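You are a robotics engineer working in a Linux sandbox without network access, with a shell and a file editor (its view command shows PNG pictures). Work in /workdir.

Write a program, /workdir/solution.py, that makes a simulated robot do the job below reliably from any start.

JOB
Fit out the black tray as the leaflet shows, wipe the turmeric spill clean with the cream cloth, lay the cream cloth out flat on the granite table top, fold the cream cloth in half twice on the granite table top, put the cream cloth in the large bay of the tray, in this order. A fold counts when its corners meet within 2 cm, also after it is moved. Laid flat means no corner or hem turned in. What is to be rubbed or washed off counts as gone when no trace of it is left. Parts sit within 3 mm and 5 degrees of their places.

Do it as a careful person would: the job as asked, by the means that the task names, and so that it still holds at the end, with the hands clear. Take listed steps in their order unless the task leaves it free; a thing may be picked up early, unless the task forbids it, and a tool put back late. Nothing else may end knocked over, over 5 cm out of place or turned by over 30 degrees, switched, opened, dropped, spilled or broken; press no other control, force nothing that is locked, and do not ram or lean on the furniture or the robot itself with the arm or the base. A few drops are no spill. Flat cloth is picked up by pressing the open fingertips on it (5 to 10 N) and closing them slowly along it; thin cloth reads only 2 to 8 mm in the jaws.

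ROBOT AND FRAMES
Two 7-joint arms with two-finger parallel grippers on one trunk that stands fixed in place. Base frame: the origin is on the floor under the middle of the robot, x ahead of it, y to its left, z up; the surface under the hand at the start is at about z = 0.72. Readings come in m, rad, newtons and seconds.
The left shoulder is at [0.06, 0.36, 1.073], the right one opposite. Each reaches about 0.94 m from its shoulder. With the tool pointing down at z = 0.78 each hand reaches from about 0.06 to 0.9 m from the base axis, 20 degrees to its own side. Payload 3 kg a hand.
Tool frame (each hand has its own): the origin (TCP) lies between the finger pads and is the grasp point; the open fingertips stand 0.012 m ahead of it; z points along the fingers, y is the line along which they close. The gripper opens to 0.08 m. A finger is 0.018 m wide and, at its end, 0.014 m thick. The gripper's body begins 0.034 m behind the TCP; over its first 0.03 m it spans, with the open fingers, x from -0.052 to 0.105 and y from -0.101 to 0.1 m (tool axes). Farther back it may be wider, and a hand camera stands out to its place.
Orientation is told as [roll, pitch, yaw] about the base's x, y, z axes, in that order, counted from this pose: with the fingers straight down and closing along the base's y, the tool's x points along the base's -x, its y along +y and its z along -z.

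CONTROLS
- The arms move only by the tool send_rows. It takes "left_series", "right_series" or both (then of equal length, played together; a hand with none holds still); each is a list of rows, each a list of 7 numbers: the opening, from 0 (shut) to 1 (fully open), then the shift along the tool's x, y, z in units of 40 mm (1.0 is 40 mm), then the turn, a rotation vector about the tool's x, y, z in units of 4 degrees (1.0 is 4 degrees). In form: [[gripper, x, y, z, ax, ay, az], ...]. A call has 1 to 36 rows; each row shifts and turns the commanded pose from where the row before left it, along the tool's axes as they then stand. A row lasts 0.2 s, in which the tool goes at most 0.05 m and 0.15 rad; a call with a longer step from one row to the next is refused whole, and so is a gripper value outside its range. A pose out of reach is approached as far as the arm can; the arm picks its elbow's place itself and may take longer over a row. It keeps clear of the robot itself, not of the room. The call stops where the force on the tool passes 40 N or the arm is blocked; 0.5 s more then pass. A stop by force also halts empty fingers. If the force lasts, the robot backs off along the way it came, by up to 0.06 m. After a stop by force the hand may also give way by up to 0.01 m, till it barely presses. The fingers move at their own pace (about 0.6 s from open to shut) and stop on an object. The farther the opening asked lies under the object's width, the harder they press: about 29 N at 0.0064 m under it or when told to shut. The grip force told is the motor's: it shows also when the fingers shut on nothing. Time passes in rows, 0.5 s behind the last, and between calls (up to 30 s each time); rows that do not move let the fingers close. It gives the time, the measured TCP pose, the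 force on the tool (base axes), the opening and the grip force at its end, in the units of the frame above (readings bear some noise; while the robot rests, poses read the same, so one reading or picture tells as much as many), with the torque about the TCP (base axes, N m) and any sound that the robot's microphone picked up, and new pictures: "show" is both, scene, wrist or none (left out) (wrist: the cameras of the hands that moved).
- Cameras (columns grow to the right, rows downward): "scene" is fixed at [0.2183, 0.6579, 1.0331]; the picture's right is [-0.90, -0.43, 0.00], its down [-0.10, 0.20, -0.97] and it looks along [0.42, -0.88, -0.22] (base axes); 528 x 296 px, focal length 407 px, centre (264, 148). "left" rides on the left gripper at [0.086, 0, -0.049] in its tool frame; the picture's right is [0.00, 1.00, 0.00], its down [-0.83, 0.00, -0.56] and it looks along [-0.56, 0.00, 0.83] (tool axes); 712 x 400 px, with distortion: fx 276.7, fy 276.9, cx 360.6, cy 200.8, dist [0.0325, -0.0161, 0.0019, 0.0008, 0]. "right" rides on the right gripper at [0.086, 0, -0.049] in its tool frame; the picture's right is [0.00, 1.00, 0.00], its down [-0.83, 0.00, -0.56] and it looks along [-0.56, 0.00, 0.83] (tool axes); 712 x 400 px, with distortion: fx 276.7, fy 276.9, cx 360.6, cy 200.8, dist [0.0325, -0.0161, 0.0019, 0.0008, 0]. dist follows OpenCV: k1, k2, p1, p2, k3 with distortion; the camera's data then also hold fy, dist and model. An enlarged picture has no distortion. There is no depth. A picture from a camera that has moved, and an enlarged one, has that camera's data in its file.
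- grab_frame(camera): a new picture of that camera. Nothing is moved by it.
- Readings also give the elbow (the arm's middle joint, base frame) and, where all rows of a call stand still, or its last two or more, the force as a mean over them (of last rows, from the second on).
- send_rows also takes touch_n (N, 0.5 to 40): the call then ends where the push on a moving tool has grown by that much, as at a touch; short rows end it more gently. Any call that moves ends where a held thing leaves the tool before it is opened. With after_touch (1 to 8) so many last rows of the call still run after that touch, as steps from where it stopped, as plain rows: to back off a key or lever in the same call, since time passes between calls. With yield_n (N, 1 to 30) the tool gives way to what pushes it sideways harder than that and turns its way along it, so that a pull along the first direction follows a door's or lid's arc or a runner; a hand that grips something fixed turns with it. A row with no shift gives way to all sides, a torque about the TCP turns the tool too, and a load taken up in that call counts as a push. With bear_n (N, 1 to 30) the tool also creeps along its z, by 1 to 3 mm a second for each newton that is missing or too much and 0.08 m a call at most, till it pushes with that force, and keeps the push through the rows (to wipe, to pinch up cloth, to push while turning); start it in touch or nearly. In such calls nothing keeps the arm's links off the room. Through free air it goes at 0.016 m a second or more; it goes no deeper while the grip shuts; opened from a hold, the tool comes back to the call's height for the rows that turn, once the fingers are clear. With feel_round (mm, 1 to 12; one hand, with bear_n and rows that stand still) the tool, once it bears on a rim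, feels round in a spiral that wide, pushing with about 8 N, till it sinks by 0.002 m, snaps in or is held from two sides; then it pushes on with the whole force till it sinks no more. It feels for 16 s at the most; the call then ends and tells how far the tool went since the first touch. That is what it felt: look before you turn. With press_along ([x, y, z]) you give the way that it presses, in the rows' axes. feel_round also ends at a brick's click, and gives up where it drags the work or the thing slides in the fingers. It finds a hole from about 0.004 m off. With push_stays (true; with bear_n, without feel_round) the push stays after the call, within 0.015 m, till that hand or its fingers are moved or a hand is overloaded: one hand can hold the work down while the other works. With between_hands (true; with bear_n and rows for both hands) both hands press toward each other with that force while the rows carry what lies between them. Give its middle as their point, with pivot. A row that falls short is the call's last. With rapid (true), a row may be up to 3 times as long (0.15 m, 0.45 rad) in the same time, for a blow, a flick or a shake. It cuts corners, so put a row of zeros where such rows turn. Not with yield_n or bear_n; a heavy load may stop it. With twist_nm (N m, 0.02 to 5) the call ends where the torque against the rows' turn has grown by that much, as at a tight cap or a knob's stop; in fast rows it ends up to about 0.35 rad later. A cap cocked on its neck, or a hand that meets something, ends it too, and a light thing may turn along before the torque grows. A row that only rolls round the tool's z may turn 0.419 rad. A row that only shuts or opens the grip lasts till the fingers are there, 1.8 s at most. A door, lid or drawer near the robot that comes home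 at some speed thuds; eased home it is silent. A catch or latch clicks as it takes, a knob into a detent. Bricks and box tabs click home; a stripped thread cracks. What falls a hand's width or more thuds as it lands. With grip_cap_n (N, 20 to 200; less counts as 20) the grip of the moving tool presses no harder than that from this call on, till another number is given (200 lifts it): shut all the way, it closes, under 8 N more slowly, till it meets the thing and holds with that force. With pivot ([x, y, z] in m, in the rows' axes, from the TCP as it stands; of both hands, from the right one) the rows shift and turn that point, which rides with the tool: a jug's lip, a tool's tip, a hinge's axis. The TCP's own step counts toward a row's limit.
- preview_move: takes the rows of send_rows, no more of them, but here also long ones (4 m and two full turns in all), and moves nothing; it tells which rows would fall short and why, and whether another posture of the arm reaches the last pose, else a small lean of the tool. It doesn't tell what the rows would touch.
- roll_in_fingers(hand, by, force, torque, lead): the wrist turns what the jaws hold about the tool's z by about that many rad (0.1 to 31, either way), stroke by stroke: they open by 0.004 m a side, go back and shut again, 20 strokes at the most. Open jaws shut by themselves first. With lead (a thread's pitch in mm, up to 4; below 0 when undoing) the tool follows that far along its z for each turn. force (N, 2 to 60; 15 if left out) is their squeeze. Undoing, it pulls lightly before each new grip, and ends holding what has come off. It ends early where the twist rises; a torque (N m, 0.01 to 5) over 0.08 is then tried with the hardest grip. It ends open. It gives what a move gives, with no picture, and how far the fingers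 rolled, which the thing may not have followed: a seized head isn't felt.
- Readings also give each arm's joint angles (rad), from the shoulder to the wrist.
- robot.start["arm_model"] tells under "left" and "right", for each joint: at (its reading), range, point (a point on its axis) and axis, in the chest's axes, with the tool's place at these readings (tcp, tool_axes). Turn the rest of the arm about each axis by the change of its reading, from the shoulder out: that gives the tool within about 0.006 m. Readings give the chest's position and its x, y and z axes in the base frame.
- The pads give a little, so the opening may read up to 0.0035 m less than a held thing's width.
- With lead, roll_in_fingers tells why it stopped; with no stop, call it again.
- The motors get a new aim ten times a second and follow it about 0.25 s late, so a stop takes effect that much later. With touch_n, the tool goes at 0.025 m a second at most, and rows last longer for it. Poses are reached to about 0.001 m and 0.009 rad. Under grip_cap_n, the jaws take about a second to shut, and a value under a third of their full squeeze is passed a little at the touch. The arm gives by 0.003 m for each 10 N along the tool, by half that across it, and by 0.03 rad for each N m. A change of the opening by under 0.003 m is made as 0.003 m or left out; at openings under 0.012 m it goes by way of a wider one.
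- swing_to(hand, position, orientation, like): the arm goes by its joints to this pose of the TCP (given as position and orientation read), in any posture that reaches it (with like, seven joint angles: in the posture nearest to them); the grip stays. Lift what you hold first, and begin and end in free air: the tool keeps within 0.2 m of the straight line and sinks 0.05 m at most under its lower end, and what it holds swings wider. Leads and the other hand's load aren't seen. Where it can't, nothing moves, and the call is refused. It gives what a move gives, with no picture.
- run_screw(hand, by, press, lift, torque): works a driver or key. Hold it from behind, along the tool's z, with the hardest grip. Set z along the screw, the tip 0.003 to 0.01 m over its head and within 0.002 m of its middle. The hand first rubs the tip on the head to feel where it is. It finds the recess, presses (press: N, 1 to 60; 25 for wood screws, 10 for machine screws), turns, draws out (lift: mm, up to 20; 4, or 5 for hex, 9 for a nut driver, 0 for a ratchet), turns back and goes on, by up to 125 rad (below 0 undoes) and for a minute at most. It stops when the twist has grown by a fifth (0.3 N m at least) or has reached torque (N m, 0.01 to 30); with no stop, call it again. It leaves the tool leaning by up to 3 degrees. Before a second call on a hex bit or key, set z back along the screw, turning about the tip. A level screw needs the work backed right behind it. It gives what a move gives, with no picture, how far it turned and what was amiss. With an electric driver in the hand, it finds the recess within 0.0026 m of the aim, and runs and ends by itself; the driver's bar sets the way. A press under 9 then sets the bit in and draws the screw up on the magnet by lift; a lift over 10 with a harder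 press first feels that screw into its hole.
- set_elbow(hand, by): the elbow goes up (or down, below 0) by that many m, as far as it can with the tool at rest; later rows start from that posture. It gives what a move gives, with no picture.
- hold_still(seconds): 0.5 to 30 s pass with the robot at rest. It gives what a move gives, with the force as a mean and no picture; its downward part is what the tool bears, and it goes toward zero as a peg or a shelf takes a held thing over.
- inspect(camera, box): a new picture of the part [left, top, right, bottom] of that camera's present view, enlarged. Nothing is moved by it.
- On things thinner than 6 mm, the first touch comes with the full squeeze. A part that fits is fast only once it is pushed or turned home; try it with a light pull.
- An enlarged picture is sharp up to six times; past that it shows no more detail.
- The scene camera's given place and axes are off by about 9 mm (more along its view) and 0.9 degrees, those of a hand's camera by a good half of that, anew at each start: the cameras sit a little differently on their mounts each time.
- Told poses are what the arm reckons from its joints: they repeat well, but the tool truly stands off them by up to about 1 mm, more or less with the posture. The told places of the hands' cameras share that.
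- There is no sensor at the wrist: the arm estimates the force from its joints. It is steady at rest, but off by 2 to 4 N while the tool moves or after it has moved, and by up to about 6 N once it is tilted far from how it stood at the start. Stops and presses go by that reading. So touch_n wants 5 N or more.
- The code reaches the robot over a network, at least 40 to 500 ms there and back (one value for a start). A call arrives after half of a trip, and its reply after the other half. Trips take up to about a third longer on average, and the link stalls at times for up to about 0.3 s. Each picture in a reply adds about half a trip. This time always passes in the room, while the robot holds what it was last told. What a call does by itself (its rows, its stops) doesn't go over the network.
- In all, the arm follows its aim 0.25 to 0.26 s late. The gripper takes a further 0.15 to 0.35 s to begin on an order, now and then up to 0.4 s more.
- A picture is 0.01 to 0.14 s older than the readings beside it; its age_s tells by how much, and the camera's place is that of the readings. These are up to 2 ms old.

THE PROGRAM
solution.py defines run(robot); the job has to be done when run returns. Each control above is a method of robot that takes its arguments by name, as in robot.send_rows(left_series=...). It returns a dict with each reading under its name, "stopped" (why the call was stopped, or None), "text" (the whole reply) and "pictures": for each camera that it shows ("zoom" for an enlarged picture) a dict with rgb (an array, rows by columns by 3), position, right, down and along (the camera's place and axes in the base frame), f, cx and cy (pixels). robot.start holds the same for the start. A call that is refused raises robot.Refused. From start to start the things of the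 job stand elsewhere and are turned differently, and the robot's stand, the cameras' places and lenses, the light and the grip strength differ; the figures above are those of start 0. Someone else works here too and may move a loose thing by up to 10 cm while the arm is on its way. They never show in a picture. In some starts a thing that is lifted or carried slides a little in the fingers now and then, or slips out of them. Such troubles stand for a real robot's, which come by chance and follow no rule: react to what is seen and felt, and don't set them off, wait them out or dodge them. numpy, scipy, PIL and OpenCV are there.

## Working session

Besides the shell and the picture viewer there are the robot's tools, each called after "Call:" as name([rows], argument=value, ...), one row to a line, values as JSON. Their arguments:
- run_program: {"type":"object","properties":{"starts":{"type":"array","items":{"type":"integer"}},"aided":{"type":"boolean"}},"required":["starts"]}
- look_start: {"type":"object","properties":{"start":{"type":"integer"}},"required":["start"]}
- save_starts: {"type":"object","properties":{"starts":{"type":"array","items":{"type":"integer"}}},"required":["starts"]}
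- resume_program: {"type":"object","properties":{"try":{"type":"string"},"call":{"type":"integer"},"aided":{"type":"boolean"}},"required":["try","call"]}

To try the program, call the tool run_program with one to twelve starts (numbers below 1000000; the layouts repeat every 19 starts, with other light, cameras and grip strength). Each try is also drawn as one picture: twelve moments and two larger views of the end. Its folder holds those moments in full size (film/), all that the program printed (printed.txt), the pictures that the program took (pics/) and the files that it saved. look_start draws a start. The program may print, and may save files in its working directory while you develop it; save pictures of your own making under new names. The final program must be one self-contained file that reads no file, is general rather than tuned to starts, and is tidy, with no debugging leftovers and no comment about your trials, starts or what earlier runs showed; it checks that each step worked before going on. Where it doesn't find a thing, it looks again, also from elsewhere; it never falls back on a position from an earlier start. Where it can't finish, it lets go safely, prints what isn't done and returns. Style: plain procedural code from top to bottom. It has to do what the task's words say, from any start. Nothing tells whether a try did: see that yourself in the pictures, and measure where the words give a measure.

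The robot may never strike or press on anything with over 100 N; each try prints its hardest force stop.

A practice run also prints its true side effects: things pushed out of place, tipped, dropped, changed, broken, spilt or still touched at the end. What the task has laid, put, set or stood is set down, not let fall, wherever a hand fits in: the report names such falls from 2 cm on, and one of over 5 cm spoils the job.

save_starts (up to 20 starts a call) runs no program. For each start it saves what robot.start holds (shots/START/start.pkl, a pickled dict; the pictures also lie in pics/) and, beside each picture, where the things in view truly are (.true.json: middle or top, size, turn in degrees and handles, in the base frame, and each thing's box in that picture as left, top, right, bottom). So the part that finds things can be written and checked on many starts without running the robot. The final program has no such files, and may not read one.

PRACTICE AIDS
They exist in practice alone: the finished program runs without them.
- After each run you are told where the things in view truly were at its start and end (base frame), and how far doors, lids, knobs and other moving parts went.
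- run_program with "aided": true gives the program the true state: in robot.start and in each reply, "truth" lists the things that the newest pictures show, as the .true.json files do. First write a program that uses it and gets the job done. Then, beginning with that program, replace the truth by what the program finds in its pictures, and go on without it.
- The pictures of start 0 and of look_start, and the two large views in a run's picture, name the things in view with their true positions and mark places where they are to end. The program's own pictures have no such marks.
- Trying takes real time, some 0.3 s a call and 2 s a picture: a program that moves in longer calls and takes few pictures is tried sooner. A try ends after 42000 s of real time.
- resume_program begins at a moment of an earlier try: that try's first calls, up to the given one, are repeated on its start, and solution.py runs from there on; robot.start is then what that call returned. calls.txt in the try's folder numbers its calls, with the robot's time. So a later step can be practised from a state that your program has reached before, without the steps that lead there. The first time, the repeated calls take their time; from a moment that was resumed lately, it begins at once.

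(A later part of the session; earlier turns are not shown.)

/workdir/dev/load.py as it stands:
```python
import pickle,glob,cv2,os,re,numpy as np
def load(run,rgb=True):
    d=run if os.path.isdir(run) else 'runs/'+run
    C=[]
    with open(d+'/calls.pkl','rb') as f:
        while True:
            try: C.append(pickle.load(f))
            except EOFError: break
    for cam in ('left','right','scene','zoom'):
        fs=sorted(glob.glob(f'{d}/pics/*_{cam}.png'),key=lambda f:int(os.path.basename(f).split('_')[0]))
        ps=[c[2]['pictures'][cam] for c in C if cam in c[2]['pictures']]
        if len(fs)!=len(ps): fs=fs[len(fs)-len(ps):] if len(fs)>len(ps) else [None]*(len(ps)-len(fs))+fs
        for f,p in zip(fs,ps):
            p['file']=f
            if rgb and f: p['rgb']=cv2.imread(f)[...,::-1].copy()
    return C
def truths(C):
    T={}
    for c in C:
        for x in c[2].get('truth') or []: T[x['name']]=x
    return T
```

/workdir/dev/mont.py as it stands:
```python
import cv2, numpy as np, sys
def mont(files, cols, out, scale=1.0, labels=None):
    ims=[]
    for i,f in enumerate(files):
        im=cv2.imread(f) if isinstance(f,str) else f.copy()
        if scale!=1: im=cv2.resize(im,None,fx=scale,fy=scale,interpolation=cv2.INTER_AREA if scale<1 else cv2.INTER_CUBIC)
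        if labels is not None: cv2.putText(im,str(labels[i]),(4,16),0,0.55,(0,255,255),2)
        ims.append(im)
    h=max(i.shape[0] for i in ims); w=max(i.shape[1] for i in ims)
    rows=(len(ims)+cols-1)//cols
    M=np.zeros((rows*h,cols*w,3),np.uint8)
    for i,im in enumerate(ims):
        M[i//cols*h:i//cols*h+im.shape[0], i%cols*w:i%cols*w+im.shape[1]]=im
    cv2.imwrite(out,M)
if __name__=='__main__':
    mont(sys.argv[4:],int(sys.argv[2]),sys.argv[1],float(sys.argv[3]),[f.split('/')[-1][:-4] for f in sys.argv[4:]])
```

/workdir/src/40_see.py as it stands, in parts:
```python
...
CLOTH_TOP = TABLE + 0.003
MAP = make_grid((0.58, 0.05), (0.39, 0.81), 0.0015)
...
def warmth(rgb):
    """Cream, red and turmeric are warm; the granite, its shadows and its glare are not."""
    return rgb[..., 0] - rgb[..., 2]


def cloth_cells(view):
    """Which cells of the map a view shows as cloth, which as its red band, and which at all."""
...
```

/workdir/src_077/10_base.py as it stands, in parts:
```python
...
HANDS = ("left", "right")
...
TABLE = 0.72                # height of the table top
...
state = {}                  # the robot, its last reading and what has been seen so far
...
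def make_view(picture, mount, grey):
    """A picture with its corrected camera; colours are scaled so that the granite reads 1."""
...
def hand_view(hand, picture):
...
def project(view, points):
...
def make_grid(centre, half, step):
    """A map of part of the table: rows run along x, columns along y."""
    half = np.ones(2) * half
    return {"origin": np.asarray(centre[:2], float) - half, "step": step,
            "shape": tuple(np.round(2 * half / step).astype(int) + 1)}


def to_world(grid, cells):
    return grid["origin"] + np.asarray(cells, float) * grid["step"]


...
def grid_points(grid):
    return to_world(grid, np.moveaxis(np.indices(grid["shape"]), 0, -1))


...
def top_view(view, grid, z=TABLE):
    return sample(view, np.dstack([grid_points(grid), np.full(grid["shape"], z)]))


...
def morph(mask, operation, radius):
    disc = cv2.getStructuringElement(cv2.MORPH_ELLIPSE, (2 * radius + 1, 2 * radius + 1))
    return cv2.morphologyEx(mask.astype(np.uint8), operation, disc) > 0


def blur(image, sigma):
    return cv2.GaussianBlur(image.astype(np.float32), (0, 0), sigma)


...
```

View /workdir/view/a.png

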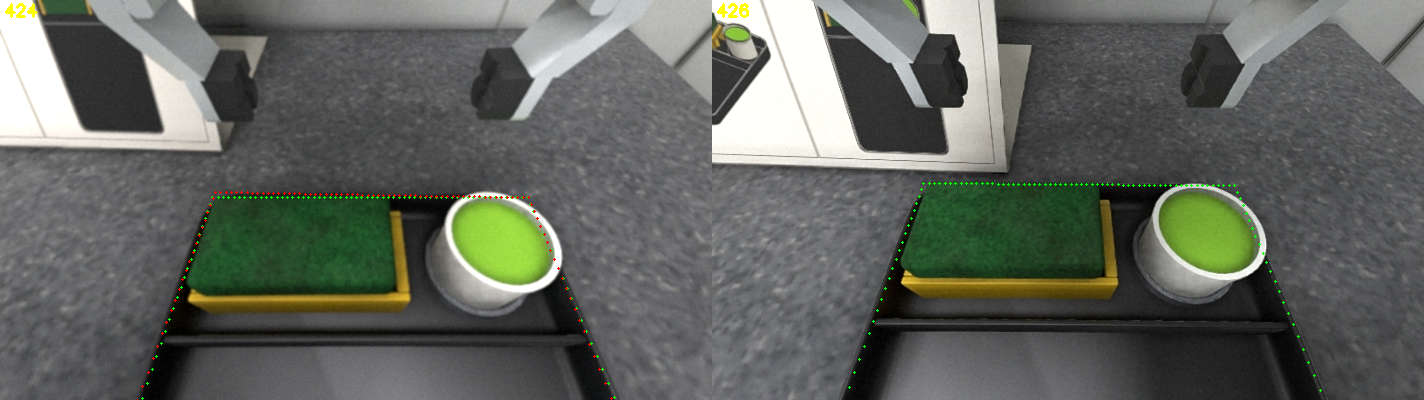

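```bash
cd /workdir; grep -h "^unmoved" runs/08[2]*/log.txt runs/076*/log.txt | sort | uniq -c | sort -k1 -n -r | awk '{printf "%s%s%s ", $1,$3,$4}'; echo; grep -h "seated scourer" runs/082*/log.txt | cut -c15-60 | head -40 | paste - - -; for s in 420 421 427; do echo $s; grep -E "^(sheet|flat|size|STAGE|WIDTH)" runs/082_start$s/log.txt | cut -c1-70 | tr '\n' '|' | cut -c1-1900; echo; done; cat > /tmp/v.py <<'E'
import sys,glob,pickle; sys.path.insert(0,'dev')
from load import *
from mont import mont
for f in sorted(glob.glob('src/*.py')): exec(open(f).read())
def log(*a): pass
C=load('082_start428',rgb=False); state.update(pickle.load(open('runs/082_start428/state_fold2.pkl','rb')))
ims=[]
k=257
state['reading']=C[k-1][2]; p=C[k][2]['pictures']['left']; p['rgb']=cv2.imread(p['file'])[...,::-1].copy(); view=hand_view('left',p)
found,_,seen=cloth_cells(view)
im=p['rgb'][...,::-1].copy(); im2=im.copy()
for q in project(view,np.insert(to_world(MAP,np.argwhere(found)),2,CLOTH_TOP,axis=1)).astype(int): im2[q[1],q[0]]=(255,0,255)
mont([im[::-1,::-1].copy(),im2[::-1,::-1].copy()],2,'view/a.png',1,['a','b'])
E
python3 /tmp/v.py
```

```text
251[0,0] 1[97,0] 1[77,255] 1[5,0] 1[33,0] 1[3,0] 1[2,0] 1[19,417] 1[18,0] 1[16,407] 1[13,0] 1[0,747] 1[0,672] 1[0,616] 1[0,614] 1[0,604] 1[0,581] 1[0,493] 1[0,233] 
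 [ 0.0005 -0.0002 -0.    ] 1.0219934760462706	 [-0.0001  0.     -0.    ] -0.1219288944557983	 [ 0.0003  0.0006 -0.    ] 0.49340188537821533
 [ 0.0017  0.0003 -0.    ] 1.0659865520109542	 [ 0.0008  0.0001 -0.    ] 0.8210385031346752	 [ 0.0009  0.0004 -0.    ] 0.6231207819288936
 [-0.0021  0.002  -0.    ] 2.6055089482167717	 [ 0.0038 -0.0005 -0.    ] -0.3953683190301484	 [-0.003  0.001 -0.   ] 2.1160793718932136
 [ 0.0026  0.     -0.    ] 0.3007114970199305	 [-0.0023  0.0018 -0.    ] 2.4555931610178616	 [ 0.0027 -0.0007 -0.    ] -0.3939901382830135
 [-0.0021  0.0013 -0.    ] 1.810453498011671	 [ 0.0015 -0.0009 -0.    ] -0.6923110343418085	 [ 0.0017 -0.     -0.    ] 0.2621938293150701
 [ 0.0024 -0.001  -0.    ] -0.2790894773283275	 [-0.0022  0.0002 -0.    ] -0.1448456648135100	 [-0.0013  0.0011 -0.    ] 1.5983450299171855
 [ 0.0029 -0.0005 -0.    ] -1.2228716896171574	 [-0.0038  0.0015 -0.    ] 1.6608140670568414	 [ 0.004  -0.0012 -0.    ] -0.8744401860873549
 [-0.0031  0.0012 -0.    ] 1.262451826730059	 [ 0.0043 -0.0009 -0.    ] -1.3781960581331172	 [ 0.0013 -0.0005 -0.    ] -0.2202610382964615
420
STAGE begun 5 15.4|STAGE fitted 110 203.2|STAGE wiped 126 253.6|STAGE edge 132 260.0|sheet [0.5616 0.3321] 3.036872898470133 [np.float64(0.005), np.float64|flat [-187.   33. -130.   -9.] [ 2.  3. 14.  3.] [[0.424, 0.198], [0.5|sheet [0.4863 0.376 ] 3.0630528372500483 [np.float64(0.008), np.float6|flat [-186.   33.  -42.  -12.] [ 1.  3. 13.  3.] [[0.352, 0.242], [0.5|sheet [0.5964 0.0733] 0.0 [np.float64(0.041), np.float64(0.008), np.fl|flat [ -48.  -11. -183.   34.] [11.  3.  1.  4.] [[0.778, 0.209], [0.4|WIDTH 0.0021 0.0025|WIDTH 0.0021 0.0025|sheet [0.5235 0.0607] 0.026179938779914945 [np.float64(0.013), np.floa|flat [-40.  -8.   3.  -2.] [-1.  4.  3. -1.] [[0.68, 0.212], [0.366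, 0|sheet [0.6283 0.0573] 3.115412714809878 [np.float64(0.009), np.float64|flat [-27.  -1. -53.  -9.] [ 2. -4. -3.  6.] [[0.464, -0.069], [0.791,|WIDTH 0.0032 0.0029|WIDTH 0.0029 0.0029|sheet [0.5226 0.0593] 3.115412714809878 [np.float64(0.006), np.float64|flat [-0. -2. -8. -7.] [ 3.  1. -2. 10.] [[0.343, -0.07], [0.696, -0.0|sheet [0.6286 0.0579] 0.026179938779914945 [np.float64(0.043), np.floa|flat [-44.  -6. -26.  -3.] [-2.  8.  2. -3.] [[0.773, 0.206], [0.463, |WIDTH 0.0032 0.0036|WIDTH 0.0029 0.0025|sheet [0.5204 0.0548] 3.115412714809878 [np.float64(0.005), np.float64|flat [  1.  -2. -11.  -6.] [ 3. -1. -2.  9.] [[0.339, -0.074], [0.694,|sheet [0.629  0.0583] 0.0 [np.float64(0.045), np.float64(0.002), np.fl|flat [-44.  -9. -29.  -2.] [-2.  7.  2. -2.] [[0.775, 0.206], [0.465, |WIDTH 0.0023 0.0025|WIDTH 0.0023 0.0025|sheet [0.5213 0.0558] 3.115412714809878 [np.float64(0.004), np.float64|flat [ -2.  -1. -11.  -4.] [ 3.  0. -2.  7.] [[0.341, -0.075], [0.693,|sheet [0.5884 0.1182] 1.5969762655748114 [np.float64(0.008), np.float6|flat [-7.  0. -8. -4.] [ 1. -2. -1.  7.] [[0.448, 0.287], [0.458, -0.0|STAGE flat 241 490.1|WIDTH 0.0025 0.0025|WIDTH 0.0025 0.0025|STAGE fold1 256 520.6|size [ 3. 

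421
STAGE begun 5 15.4|STAGE fitted 78 132.0|STAGE wiped 104 201.7|STAGE edge 110 208.1|sheet [0.5583 0.2217] 1.5707963267948966 [np.float64(0.054), np.float6|flat [-137.  -12. -184.   36.] [9. 2. 1. 4.] [[0.405, 0.383], [0.443, |sheet [0.5404 0.1898] 1.6231562043547265 [np.float64(0.037), np.float6|flat [ -44.  -11. -183.   32.] [12.  2.  1.  4.] [[0.399, 0.368], [0.4|sheet [0.5945 0.0541] 0.07853981633974483 [np.float64(0.039), np.float|flat [ -44.  -10. -186.   35.] [8. 1. 0. 4.] [[0.769, 0.2], [0.46, 0.1|WIDTH 0.0035 0.0024|WIDTH 0.0022 0.0024|sheet [0.5191 0.0365] 3.0630528372500483 [np.float64(0.007), np.float6|flat [ -6.  -6. -43. -18.] [-1.  0. -2.  4.] [[0.338, -0.078], [0.686,|sheet [0.6392 0.0371] 0.026179938779914945 [np.float64(0.03), np.float|flat [-29. -12.  -4.  -4.] [-1.  6. -2. -1.] [[0.783, 0.188], [0.459, |WIDTH 0.0024 0.0024|WIDTH 0.0024 0.0024|sheet [0.5223 0.0344] 3.115412714809878 [np.float64(0.007), np.float64|flat [ -2.  -2. -10. -10.] [ 0. -2. -2.  8.] [[0.341, -0.094], [0.694,|sheet [0.6454 0.0407] 0.026179938779914945 [np.float64(0.01), np.float|flat [-10.  -9.  -3.  -1.] [-2.  8. -2. -1.] [[0.808, 0.188], [0.465, |sheet [0.5857 0.0993] 1.5707963267948966 [np.float64(0.009), np.float6|flat [-8. -2. -5. -8.] [-2. -3. -2.  9.] [[0.452, 0.272], [0.451, -0.0|sheet [0.585  0.0989] 3.115412714809878 [np.float64(0.007), np.float64|flat [-2. -4. -9. -7.] [-2. -2. -2.  7.] [[0.404, -0.03], [0.756, -0.0|sheet [0.5857 0.1005] 1.5969762655748114 [np.float64(0.009), np.float6|flat [-5. -2. -6. -7.] [-2. -2. -2.  8.] [[0.448, 0.272], [0.456, -0.0|sheet [0.5847 0.0996] 3.115412714809878 [np.float64(0.007), np.float64|flat [-2. -2. -8. -7.] [-1. -2. -2.  7.] [[0.404, -0.03], [0.757, -0.0|sheet [0.5855 0.1006] 1.5969762655748114 [np.float64(0.009), np.float6|flat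 [-7. -1. -8. -6.] [-2. -2. -2.  6.] [[0.447, 0.27], [0.455, -0.07|STAGE flat 211 422.5|WIDTH 0.002

427
STAGE begun 5 16.7|STAGE fitted 96 185.4|STAGE wiped 112 240.0|STAGE edge 118 247.8|sheet [0.5574 0.2762] 3.036872898470133 [np.float64(0.005), np.float64|flat [-187.   34. -128.   -9.] [ 2.  3. 13.  3.] [[0.417, 0.145], [0.5|sheet [0.4887 0.3185] 3.0892327760299634 [np.float64(0.009), np.float6|flat [-186.   33.  -42.  -13.] [-2.  4. 12.  2.] [[0.358, 0.18], [0.52|sheet [0.5969 0.0554] 3.115412714809878 [np.float64(0.007), np.float64|flat [-185.   36.  -46.  -13.] [ 2.  3. 11.  2.] [[0.472, -0.089], [0.|WIDTH 0.0046 0.0055|WIDTH 0.0029 0.0026|sheet [0.5183 0.043 ] 3.115412714809878 [np.float64(0.009), np.float64|flat [ -2.  -3. -29. -10.] [ 1. -2. -2.  6.] [[0.34, -0.079], [0.692, |sheet [0.6394 0.035 ] 3.115412714809878 [np.float64(0.006), np.float64|flat [ -3.  -2. -45.  -8.] [ 1.  0. -1.  6.] [[0.467, -0.088], [0.818,|WIDTH 0.0046 0.0046|WIDTH 0.0026 0.0026|sheet [0.5228 0.0408] 0.0 [np.float64(0.005), np.float64(0.0), np.floa|flat [-4. -8. -5. -3.] [ 0.  8.  2. -2.] [[0.693, 0.181], [0.343, 0.18|sheet [0.645  0.0404] 0.0 [np.float64(0.007), np.float64(-0.001), np.f|flat [-6. -9. -1. -2.] [ 1.  7.  3. -1.] [[0.814, 0.181], [0.466, 0.18|sheet [0.5867 0.099 ] 1.5707963267948966 [np.float64(0.01), np.float64|flat [-9. -2. -5. -6.] [ 2. -2.  0.  8.] [[0.453, 0.27], [0.451, -0.07|sheet [0.5842 0.0984] 3.115412714809878 [np.float64(0.01), np.float64(|flat [ 0. -2. -4. -8.] [ 2. -2. -0.  7.] [[0.402, -0.028], [0.756, -0.|sheet [0.5868 0.0998] 1.5969762655748114 [np.float64(0.009), np.float6|flat [-6. -2. -7. -4.] [-1. -2.  2.  7.] [[0.45, 0.27], [0.455, -0.078|STAGE flat 203 442.5|WIDTH 0.0113 0.0026|WIDTH 0.011 0.0026|STAGE fold1 218 472.4|size [-6. -3.  0. 13.]|WIDTH 0.0036|size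 [12.  5.  4. 11.]|STAGE fold2 242 521.2|WIDTH 0.0029|STAGE overhang 274 584.4|WIDTH 0.005|WIDTH 0.0043|WIDTH 0.0029|size [ 0.  6. 12. 12.]|STAGE stowed 305 643.8|
```

View /workdir/view/a.png

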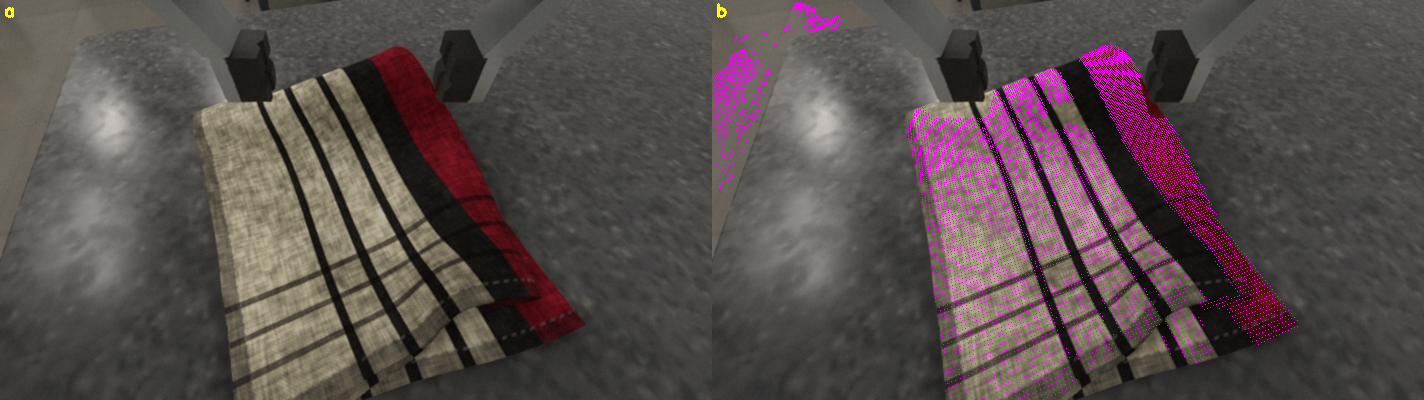

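```bash
cd /workdir; cat > dev/top.py <<'E'
# top.py RUNGLOB STAGES [offset] [half] : top views of the cloth in the last (or offset) picture before each stage
import sys,glob,pickle; sys.path.insert(0,'dev')
from load import *
from mont import mont
for f in sorted(glob.glob('src/*.py')): exec(open(f).read())
def log(*a): pass
ims=[];L=[]; a=sys.argv
for r in sorted(glob.glob('runs/'+a[1]+'*')):
    C=load(r,rgb=False); lines=open(r+'/log.txt').read().split('\n')
    for st in a[2].split(','):
        st,_,off=st.partition(':'); off=int(off or -1)
        for n in [int(l.split()[2]) for l in lines if l.startswith('STAGE '+st)][-1:]:
            S=pickle.load(open(r+'/state_%s.pkl'%st,'rb'))
            ps=[(k,h) for k,c in enumerate(C) for h in HANDS if h in c[2]['pictures']]
            k,h=ps[sum(k<=n for k,_ in ps)+off]; p=C[k][2]['pictures'][h]; p['rgb']=cv2.imread(p['file'])[...,::-1].copy()
            view=make_view(p,S['mount'][h],S['grey'][h]); half=float(a[3]) if len(a)>3 else 0.115
            rgb,_=top_view(view,make_grid(S['cloth'],half,half/125),TABLE+0.006)
            ims.append(np.clip(rgb**0.8*105,0,255).astype(np.uint8)[::-1,::-1,::-1].copy()); L.append(r[-3:]+st[:5])
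mont(ims,6,'view/a.png',1,L)
E
python3 dev/top.py 082 fold2,stowed
```

```text
(no output)
```

View /workdir/view/a.png

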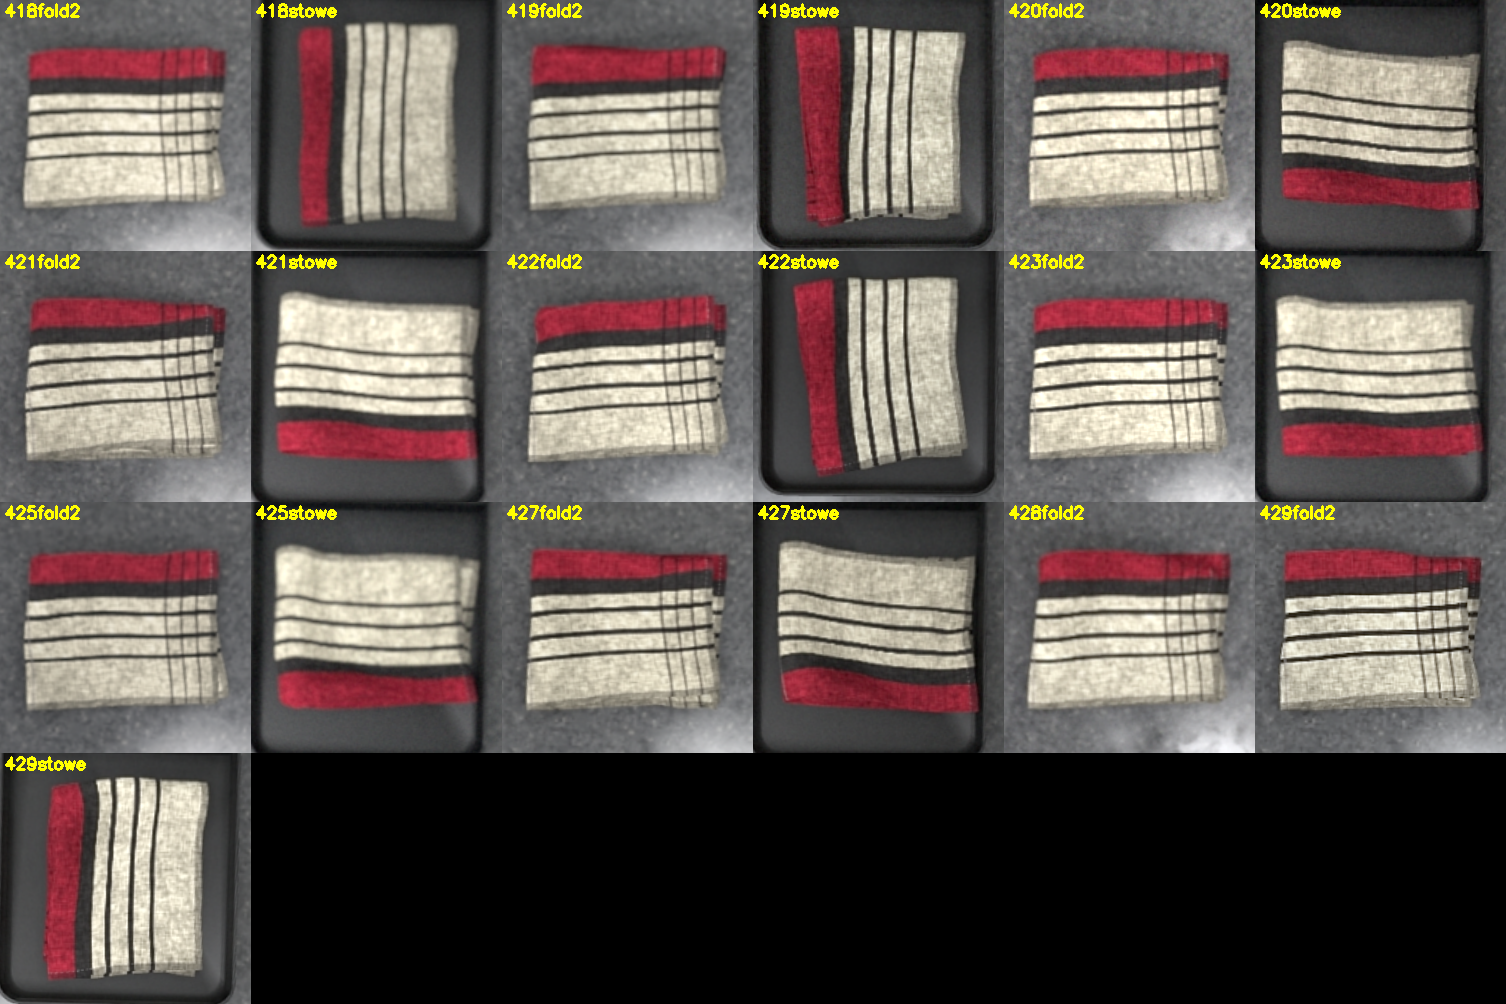

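```bash
cd /workdir; grep "^TRUTH flat" runs/082*/log.txt | cut -c15-17,37-200; sed -i 's/mont(ims,6,/mont(ims,6 if half<0.15 else 4,/; s/half,half\/125)/half,half\/(125 if half<0.15 else 185))/' dev/top.py; python3 dev/top.py 082 flat 0.2
```

```text
418 [[0.697, 0.285, 0.721], [0.423, 0.277, 0.722], [0.428, -0.075, 0.721], [0.708, -0.066, 0.722]] 1.0 0.729
419 [[0.722, 0.276, 0.728], [0.448, 0.276, 0.721], [0.445, -0.072, 0.721], [0.725, -0.062, 0.722]] 0.98 0.732
420 [[0.723, 0.304, 0.721], [0.446, 0.29, 0.721], [0.457, -0.06, 0.721], [0.737, -0.044, 0.722]] 1.0 0.73
421 [[0.72, 0.287, 0.721], [0.445, 0.272, 0.721], [0.454, -0.078, 0.721], [0.735, -0.063, 0.722]] 1.0 0.729
422 [[0.718, 0.284, 0.721], [0.443, 0.274, 0.721], [0.457, -0.076, 0.721], [0.736, -0.065, 0.722]] 0.99 0.729
423 [[0.725, 0.28, 0.721], [0.45, 0.278, 0.721], [0.452, -0.075, 0.721], [0.731, -0.071, 0.722]] 1.0 0.729
425 [[0.72, 0.281, 0.721], [0.445, 0.274, 0.721], [0.452, -0.074, 0.724], [0.73, -0.069, 0.722]] 1.0 0.73
427 [[0.725, 0.284, 0.721], [0.449, 0.274, 0.721], [0.454, -0.078, 0.721], [0.733, -0.065, 0.722]] 0.98 0.729
428 [[0.722, 0.313, 0.721], [0.445, 0.3, 0.721], [0.458, -0.052, 0.721], [0.737, -0.038, 0.722]] 0.99 0.728
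429 [[0.686, 0.282, 0.721], [0.409, 0.276, 0.721], [0.409, -0.073, 0.721], [0.69, -0.069, 0.722]] 1.0 0.73
```

View /workdir/view/a.png

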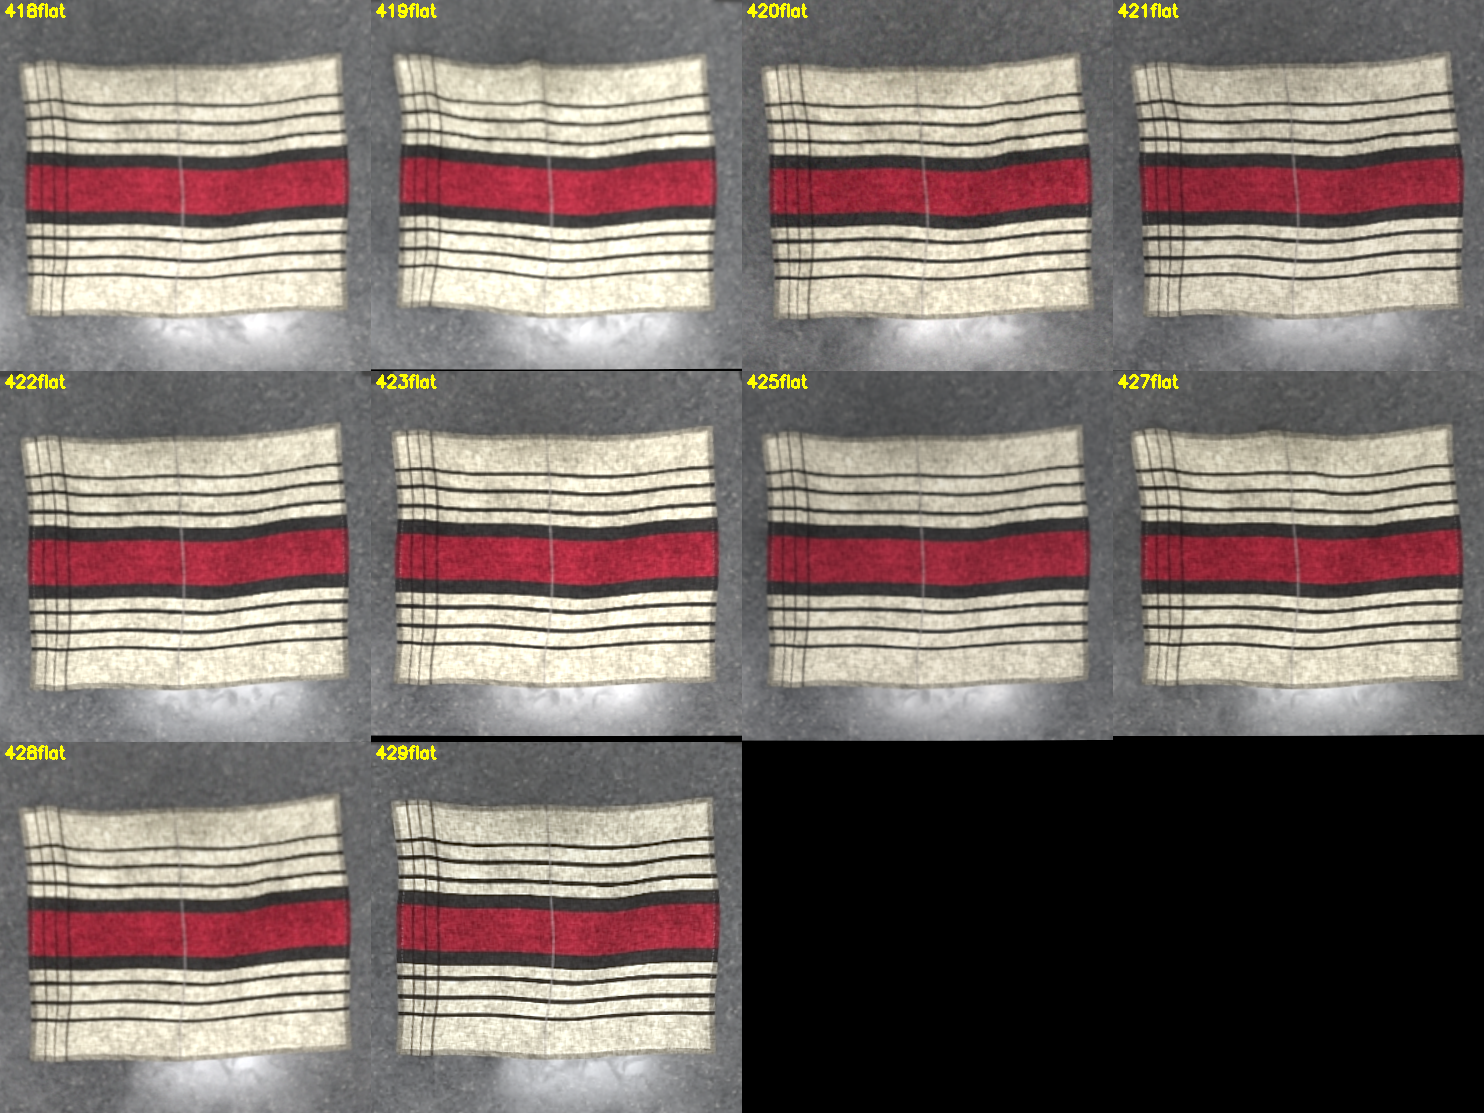

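```bash
cd /workdir; cat > /tmp/b.py <<'E'
import glob,re,numpy as np
R=[]
for f in sorted(glob.glob('runs/0[678]*/log.txt')):
    T=None
    for l in open(f):
        if 'grab_frame' in l and '([[' in l: T=eval(l[l.index('([['):l.rindex(')')+1])
        if l.startswith('flat [') and T:
            m=re.findall(r'\[([^\[\]]*)\]',l)
            if len(m)<6: continue
            s=np.array(m[0].split(),float); b=np.array(m[1].split(),float); c=np.array(eval(l[l.index('[['):]))
            if s.min()>-22:
                d=np.linalg.norm(np.array(T[0])[None,:,:2]-c[:,None],axis=2).min(1)
                R.append((int(b.max()),int(s.min()),round(1000*d.max()),T[1],f[5:8]+f[14:17]))
R.sort()
print(len(R)); print('bad', [r for r in R if r[2]>7 or r[3]<0.97]); print('good bluntness',np.bincount([r[0] for r in R if not(r[2]>7 or r[3]<0.97)]), 'sides',np.bincount([-r[1] for r in R if not(r[2]>7 or r[3]<0.97)]))
E
python3 /tmp/b.py; cat > /tmp/w.py <<'E'
import sys,glob,pickle; sys.path.insert(0,'dev')
from load import *
for f in sorted(glob.glob('src/*.py')): exec(open(f).read())
def log(*a): pass
np.set_printoptions(precision=2,suppress=True)
for r in sorted(glob.glob('runs/082*')+glob.glob('runs/076*')+glob.glob('runs/074*')):
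    if not os.path.exists(r+'/state_fold2.pkl'): continue
    C=load(r,rgb=False); state.clear(); state.update(pickle.load(open(r+'/state_fold2.pkl','rb')))
    st={l.split()[1]:int(l.split()[2]) for l in open(r+'/log.txt') if l.startswith('STAGE')}
    F=[];W=[];B=[]
    P=grid_points(MAP); out=(P[...,1]>state['spot'][1]+0.05)|(P[...,0]<0.215)
    for k in range(st['wiped'],st['fold2']+1):
        d=C[k][2]
        if 'time' in d: state['reading']=d
        p=d['pictures'].get('left')
        if p is None or 'reading' not in state or p['position'][2]<0.84: continue
        p['rgb']=cv2.imread(p['file'])[...,::-1].copy(); view=hand_view('left',p)
        rgb,seen=top_view(view,MAP,CLOTH_TOP); rgb=blur(rgb,0.8); w=warmth(rgb)
        br=seen&(rgb[...,2]>1.35)
        if (br&out).sum()>300: F.append(np.percentile((w/rgb[...,2])[br&out],95))
        found=cloth_cells(view)[0]; m=morph(br&found&~out,cv2.MORPH_ERODE,1)
        if m.sum()>1000: W.append(np.percentile((w/rgb[...,2])[m],[2,20,50])); B.append(np.percentile(w[m],[2,20,50]))
    print(r[5:8],r[-3:],'floor %.2f'%max(F+[-1]),'cloth rel',np.min(W,0),np.median(W,0),'abs',np.min(B,0),np.median(B,0))
E
python3 /tmp/w.py
```

```text
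104
bad [(16, -20, 20, 0.98, '0682/l')]
good bluntness [ 1  0  3  8 26 22 19 14  6  2  1  1] sides [ 0  0  0  1  1  5  7  6 27 17 15 10  2  2  1  4  2  0  2  1]
074 381 floor 0.07 cloth rel [0.12 0.15 0.16] [0.13 0.15 0.17] abs [0.24 0.31 0.34] [0.26 0.32 0.36]
074 382 floor 0.07 cloth rel [0.13 0.16 0.18] [0.15 0.17 0.18] abs [0.21 0.34 0.37] [0.29 0.37 0.41]
074 383 floor 0.07 cloth rel [0.09 0.13 0.15] [0.11 0.14 0.16] abs [0.23 0.28 0.3 ] [0.24 0.29 0.32]
074 384 floor 0.09 cloth rel [0.16 0.19 0.2 ] [0.17 0.2  0.2 ] abs [0.27 0.37 0.4 ] [0.3  0.42 0.46]
074 386 floor 0.08 cloth rel [0.14 0.17 0.18] [0.15 0.17 0.18] abs [0.25 0.34 0.36] [0.28 0.36 0.4 ]
074 387 floor 0.05 cloth rel [0.13 0.15 0.16] [0.14 0.16 0.17] abs [0.24 0.3  0.32] [0.26 0.33 0.36]
074 390 floor 0.08 cloth rel [0.09 0.16 0.18] [0.15 0.18 0.19] abs [0.14 0.35 0.39] [0.29 0.38 0.43]
074 391 floor 0.06 cloth rel [0.1  0.14 0.16] [0.11 0.15 0.16] abs [0.23 0.28 0.3 ] [0.24 0.3  0.33]
074 392 floor 0.08 cloth rel [0.15 0.19 0.2 ] [0.17 0.2  0.2 ] abs [0.24 0.38 0.41] [0.3  0.41 0.46]
074 397 floor 0.06 cloth rel [0.13 0.15 0.16] [0.14 0.16 0.17] abs [0.25 0.33 0.37] [0.27 0.35 0.41]
074 398 floor 0.07 cloth rel [0.11 0.15 0.17] [0.13 0.16 0.18] abs [0.26 0.32 0.34] [0.28 0.33 0.37]
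074 rt9 floor 0.08 cloth rel [0.13 0.17 0.18] [0.15 0.18 0.19] abs [0.2  0.34 0.37] [0.29 0.36 0.4 ]
076 399 floor 0.06 cloth rel [0.14 0.18 0.19] [0.16 0.18 0.19] abs [0.25 0.33 0.36] [0.28 0.36 0.39]
076 401 floor 0.08 cloth rel [0.14 0.16 0.18] [0.15 0.17 0.18] abs [0.28 0.35 0.38] [0.29 0.37 0.42]
076 402 floor 0.06 cloth rel [0.14 0.16 0.17] [0.14 0.17 0.18] abs [0.26 0.32 0.34] [0.28 0.34 0.37]
076 404 floor 0.08 cloth rel [0.12 0.14 0.16] [0.12 0.15 0.17] abs [0.25 0.31 0.34] [0.27 0.33 0.37]
076 405 floor 0.07 cloth rel [0.14 0.16 0.18] [0.14 0.17 0.18] abs [0.27 0.33 0.35] [0.28 0.34 0.37]
076 407 floor 0.07 cloth rel [0.14 0.17 0.18] [0.15 0.17 0.18] abs [0.26 0.35 0.39] [0.28 0.37 0.42]
076 409 floor 0.08 cloth rel [0.13 0.16 0.17] [0.14 0.17 0.18] abs [0.26 0.33 0.37] [0.28 0.35 0.39]
076 412 floor 0.08 cloth rel [0.09 0.15 0.18] [0.13 0.17 0.19] abs [0.23 0.3  0.32] [0.27 0.32 0.35]
076 413 floor 0.08 cloth rel [0.13 0.17 0.18] [0.15 0.17 0.19] abs [0.23 0.35 0.39] [0.29 0.37 0.42]
076 414 floor 0.08 cloth rel [0.15 0.19 0.2 ] [0.17 0.19 0.2 ] abs [0.27 0.36 0.38] [0.31 0.39 0.43]
076 415 floor 0.06 cloth rel [0.12 0.15 0.16] [0.13 0.15 0.17] abs [0.25 0.3  0.32] [0.26 0.31 0.35]
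076 417 floor 0.08 cloth rel [0.15 0.18 0.2 ] [0.17 0.19 0.21] abs [0.25 0.37 0.41] [0.3  0.4  0.44]
082 418 floor 0.07 cloth rel [0.14 0.17 0.18] [0.14 0.17 0.18] abs [0.26 0.35 0.39] [0.28 0.37 0.43]
082 419 floor 0.06 cloth rel [0.13 0.16 0.17] [0.15 0.17 0.18] abs [0.25 0.32 0.35] [0.28 0.36 0.4 ]
082 420 floor 0.09 cloth rel [0.1  0.19 0.2 ] [0.17 0.19 0.21] abs [0.14 0.36 0.39] [0.31 0.38 0.42]
082 421 floor 0.05 cloth rel [0.14 0.17 0.18] [0.15 0.18 0.19] abs [0.25 0.31 0.33] [0.28 0.33 0.36]
082 422 floor 0.07 cloth rel [0.15 0.17 0.18] [0.15 0.18 0.19] abs [0.26 0.32 0.34] [0.28 0.36 0.4 ]
082 423 floor 0.08 cloth rel [0.14 0.18 0.19] [0.16 0.18 0.19] abs [0.23 0.37 0.42] [0.3  0.4  0.45]
082 425 floor 0.06 cloth rel [0.14 0.16 0.18] [0.15 0.17 0.18] abs [0.24 0.31 0.34] [0.27 0.33 0.36]
082 427 floor 0.09 cloth rel [0.14 0.17 0.19] [0.16 0.18 0.19] abs [0.23 0.34 0.36] [0.3  0.37 0.4 ]
082 428 floor 0.08 cloth rel [0.13 0.16 0.17] [0.14 0.17 0.18] abs [0.27 0.33 0.36] [0.29 0.35 0.39]
082 429 floor 0.05 cloth rel [0.1  0.13 0.15] [0.11 0.14 0.16] abs [0.22 0.28 0.31] [0.24 0.29 0.34]/tmp/w.py:20: RuntimeWarning: invalid value encountered in divide
  if (br&out).sum()>300: F.append(np.percentile((w/rgb[...,2])[br&out],95))
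/tmp/w.py:22: RuntimeWarning: invalid value encountered in divide
  if m.sum()>1000: W.append(np.percentile((w/rgb[...,2])[m],[2,20,50])); B.append(np.percentile(w[m],[2,20,50]))
/tmp/w.py:20: RuntimeWarning: divide by zero encountered in divide
  if (br&out).sum()>300: F.append(np.percentile((w/rgb[...,2])[br&out],95))
/tmp/w.py:22: RuntimeWarning: divide by zero encountered in divide
  if m.sum()>1000: W.append(np.percentile((w/rgb[...,2])[m],[2,20,50])); B.append(np.percentile(w[m],[2,20,50]))
```

```bash
cd /workdir; cat > dev/sz.py <<'E'
import glob,re,sys,itertools,numpy as np
R={0:[],1:[],2:[]}
for f in sorted(sum([glob.glob('runs/%s*/log.txt'%a) for a in sys.argv[1:]],[])):
    T=None; st=0
    for l in open(f):
        if 'grab_frame' in l and '([[' in l: T=eval(l[l.index('([['):l.rindex(')')+1])
        if l.startswith('STAGE fold1'): st=0
        if l.startswith('drawn'): st=1
        if l.startswith('bay'): st=2
        if l.startswith('size') and T:
            s=np.array(l[l.index('[')+1:l.index(']')].split(),float).astype(int); c=1000*np.array(T[0])
            g=(int(np.linalg.norm(c[0]-c[1])),int(np.linalg.norm(c[2]-c[3]))) if st==0 else (int(max(np.linalg.norm(a-b) for a,b in itertools.combinations(c,2))),)
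            R[st].append((max(g),'%s:%s'%('/'.join(map(str,g)),','.join(map(str,s)))))
for k in R: print(k,*[x[1] for x in sorted(R[k])],sep='  ')
E
python3 dev/sz.py 076 082
```

```text
0  8/11:0,2,-1,11  5/12:3,5,1,12  10/14:0,2,0,11  10/14:2,6,0,9  11/14:3,5,1,11  14/13:3,-1,0,17  7/14:4,2,-1,13  8/14:1,5,-1,10  8/14:2,5,0,11  8/14:4,2,0,12  9/14:0,3,0,8  9/14:0,7,-1,9  10/15:4,7,0,10  14/15:-6,-3,0,13  15/14:5,-4,0,16  8/15:3,2,-1,15  18/8:3,-4,0,11  7/18:3,1,2,15  12/21:3,-2,3,15  9/24:1,-1,-3,11  32/13:14,-12,5,19  35/14:-6,-2,3,10
1  7:7,2,-1,12  7:9,-1,5,14  8:4,7,0,6  8:6,6,-2,5  8:7,5,0,12  10:6,7,-1,9  11:7,4,0,13  12:10,9,-8,12  12:5,10,-5,10  12:5,11,-1,11  12:6,9,-1,11  12:8,8,-6,14  14:11,4,-1,9  15:10,8,0,16  15:15,2,5,8  15:5,8,0,1  16:11,-1,-6,19  16:4,8,-2,16  17:12,5,4,11  19:5,12,0,3  33:6,9,1,11  36:6,7,7,11
2  9:3,4,9,17  9:5,2,8,11  10:0,6,12,12  10:12,7,7,3  10:2,-15,13,8  10:5,1,8,14  11:-1,4,9,13  14:1,10,10,16  14:5,-8,21,10  16:6,8,-13,2  19:-5,15,9,12  20:13,4,4,-7  21:10,-5,-8,12  25:10,11,-18,-7  26:10,6,2,0  32:5,5,-1,0  36:4,-11,16,11  37:15,10,-15,5  45:4,17,-8,8  47:6,22,-4,1
```

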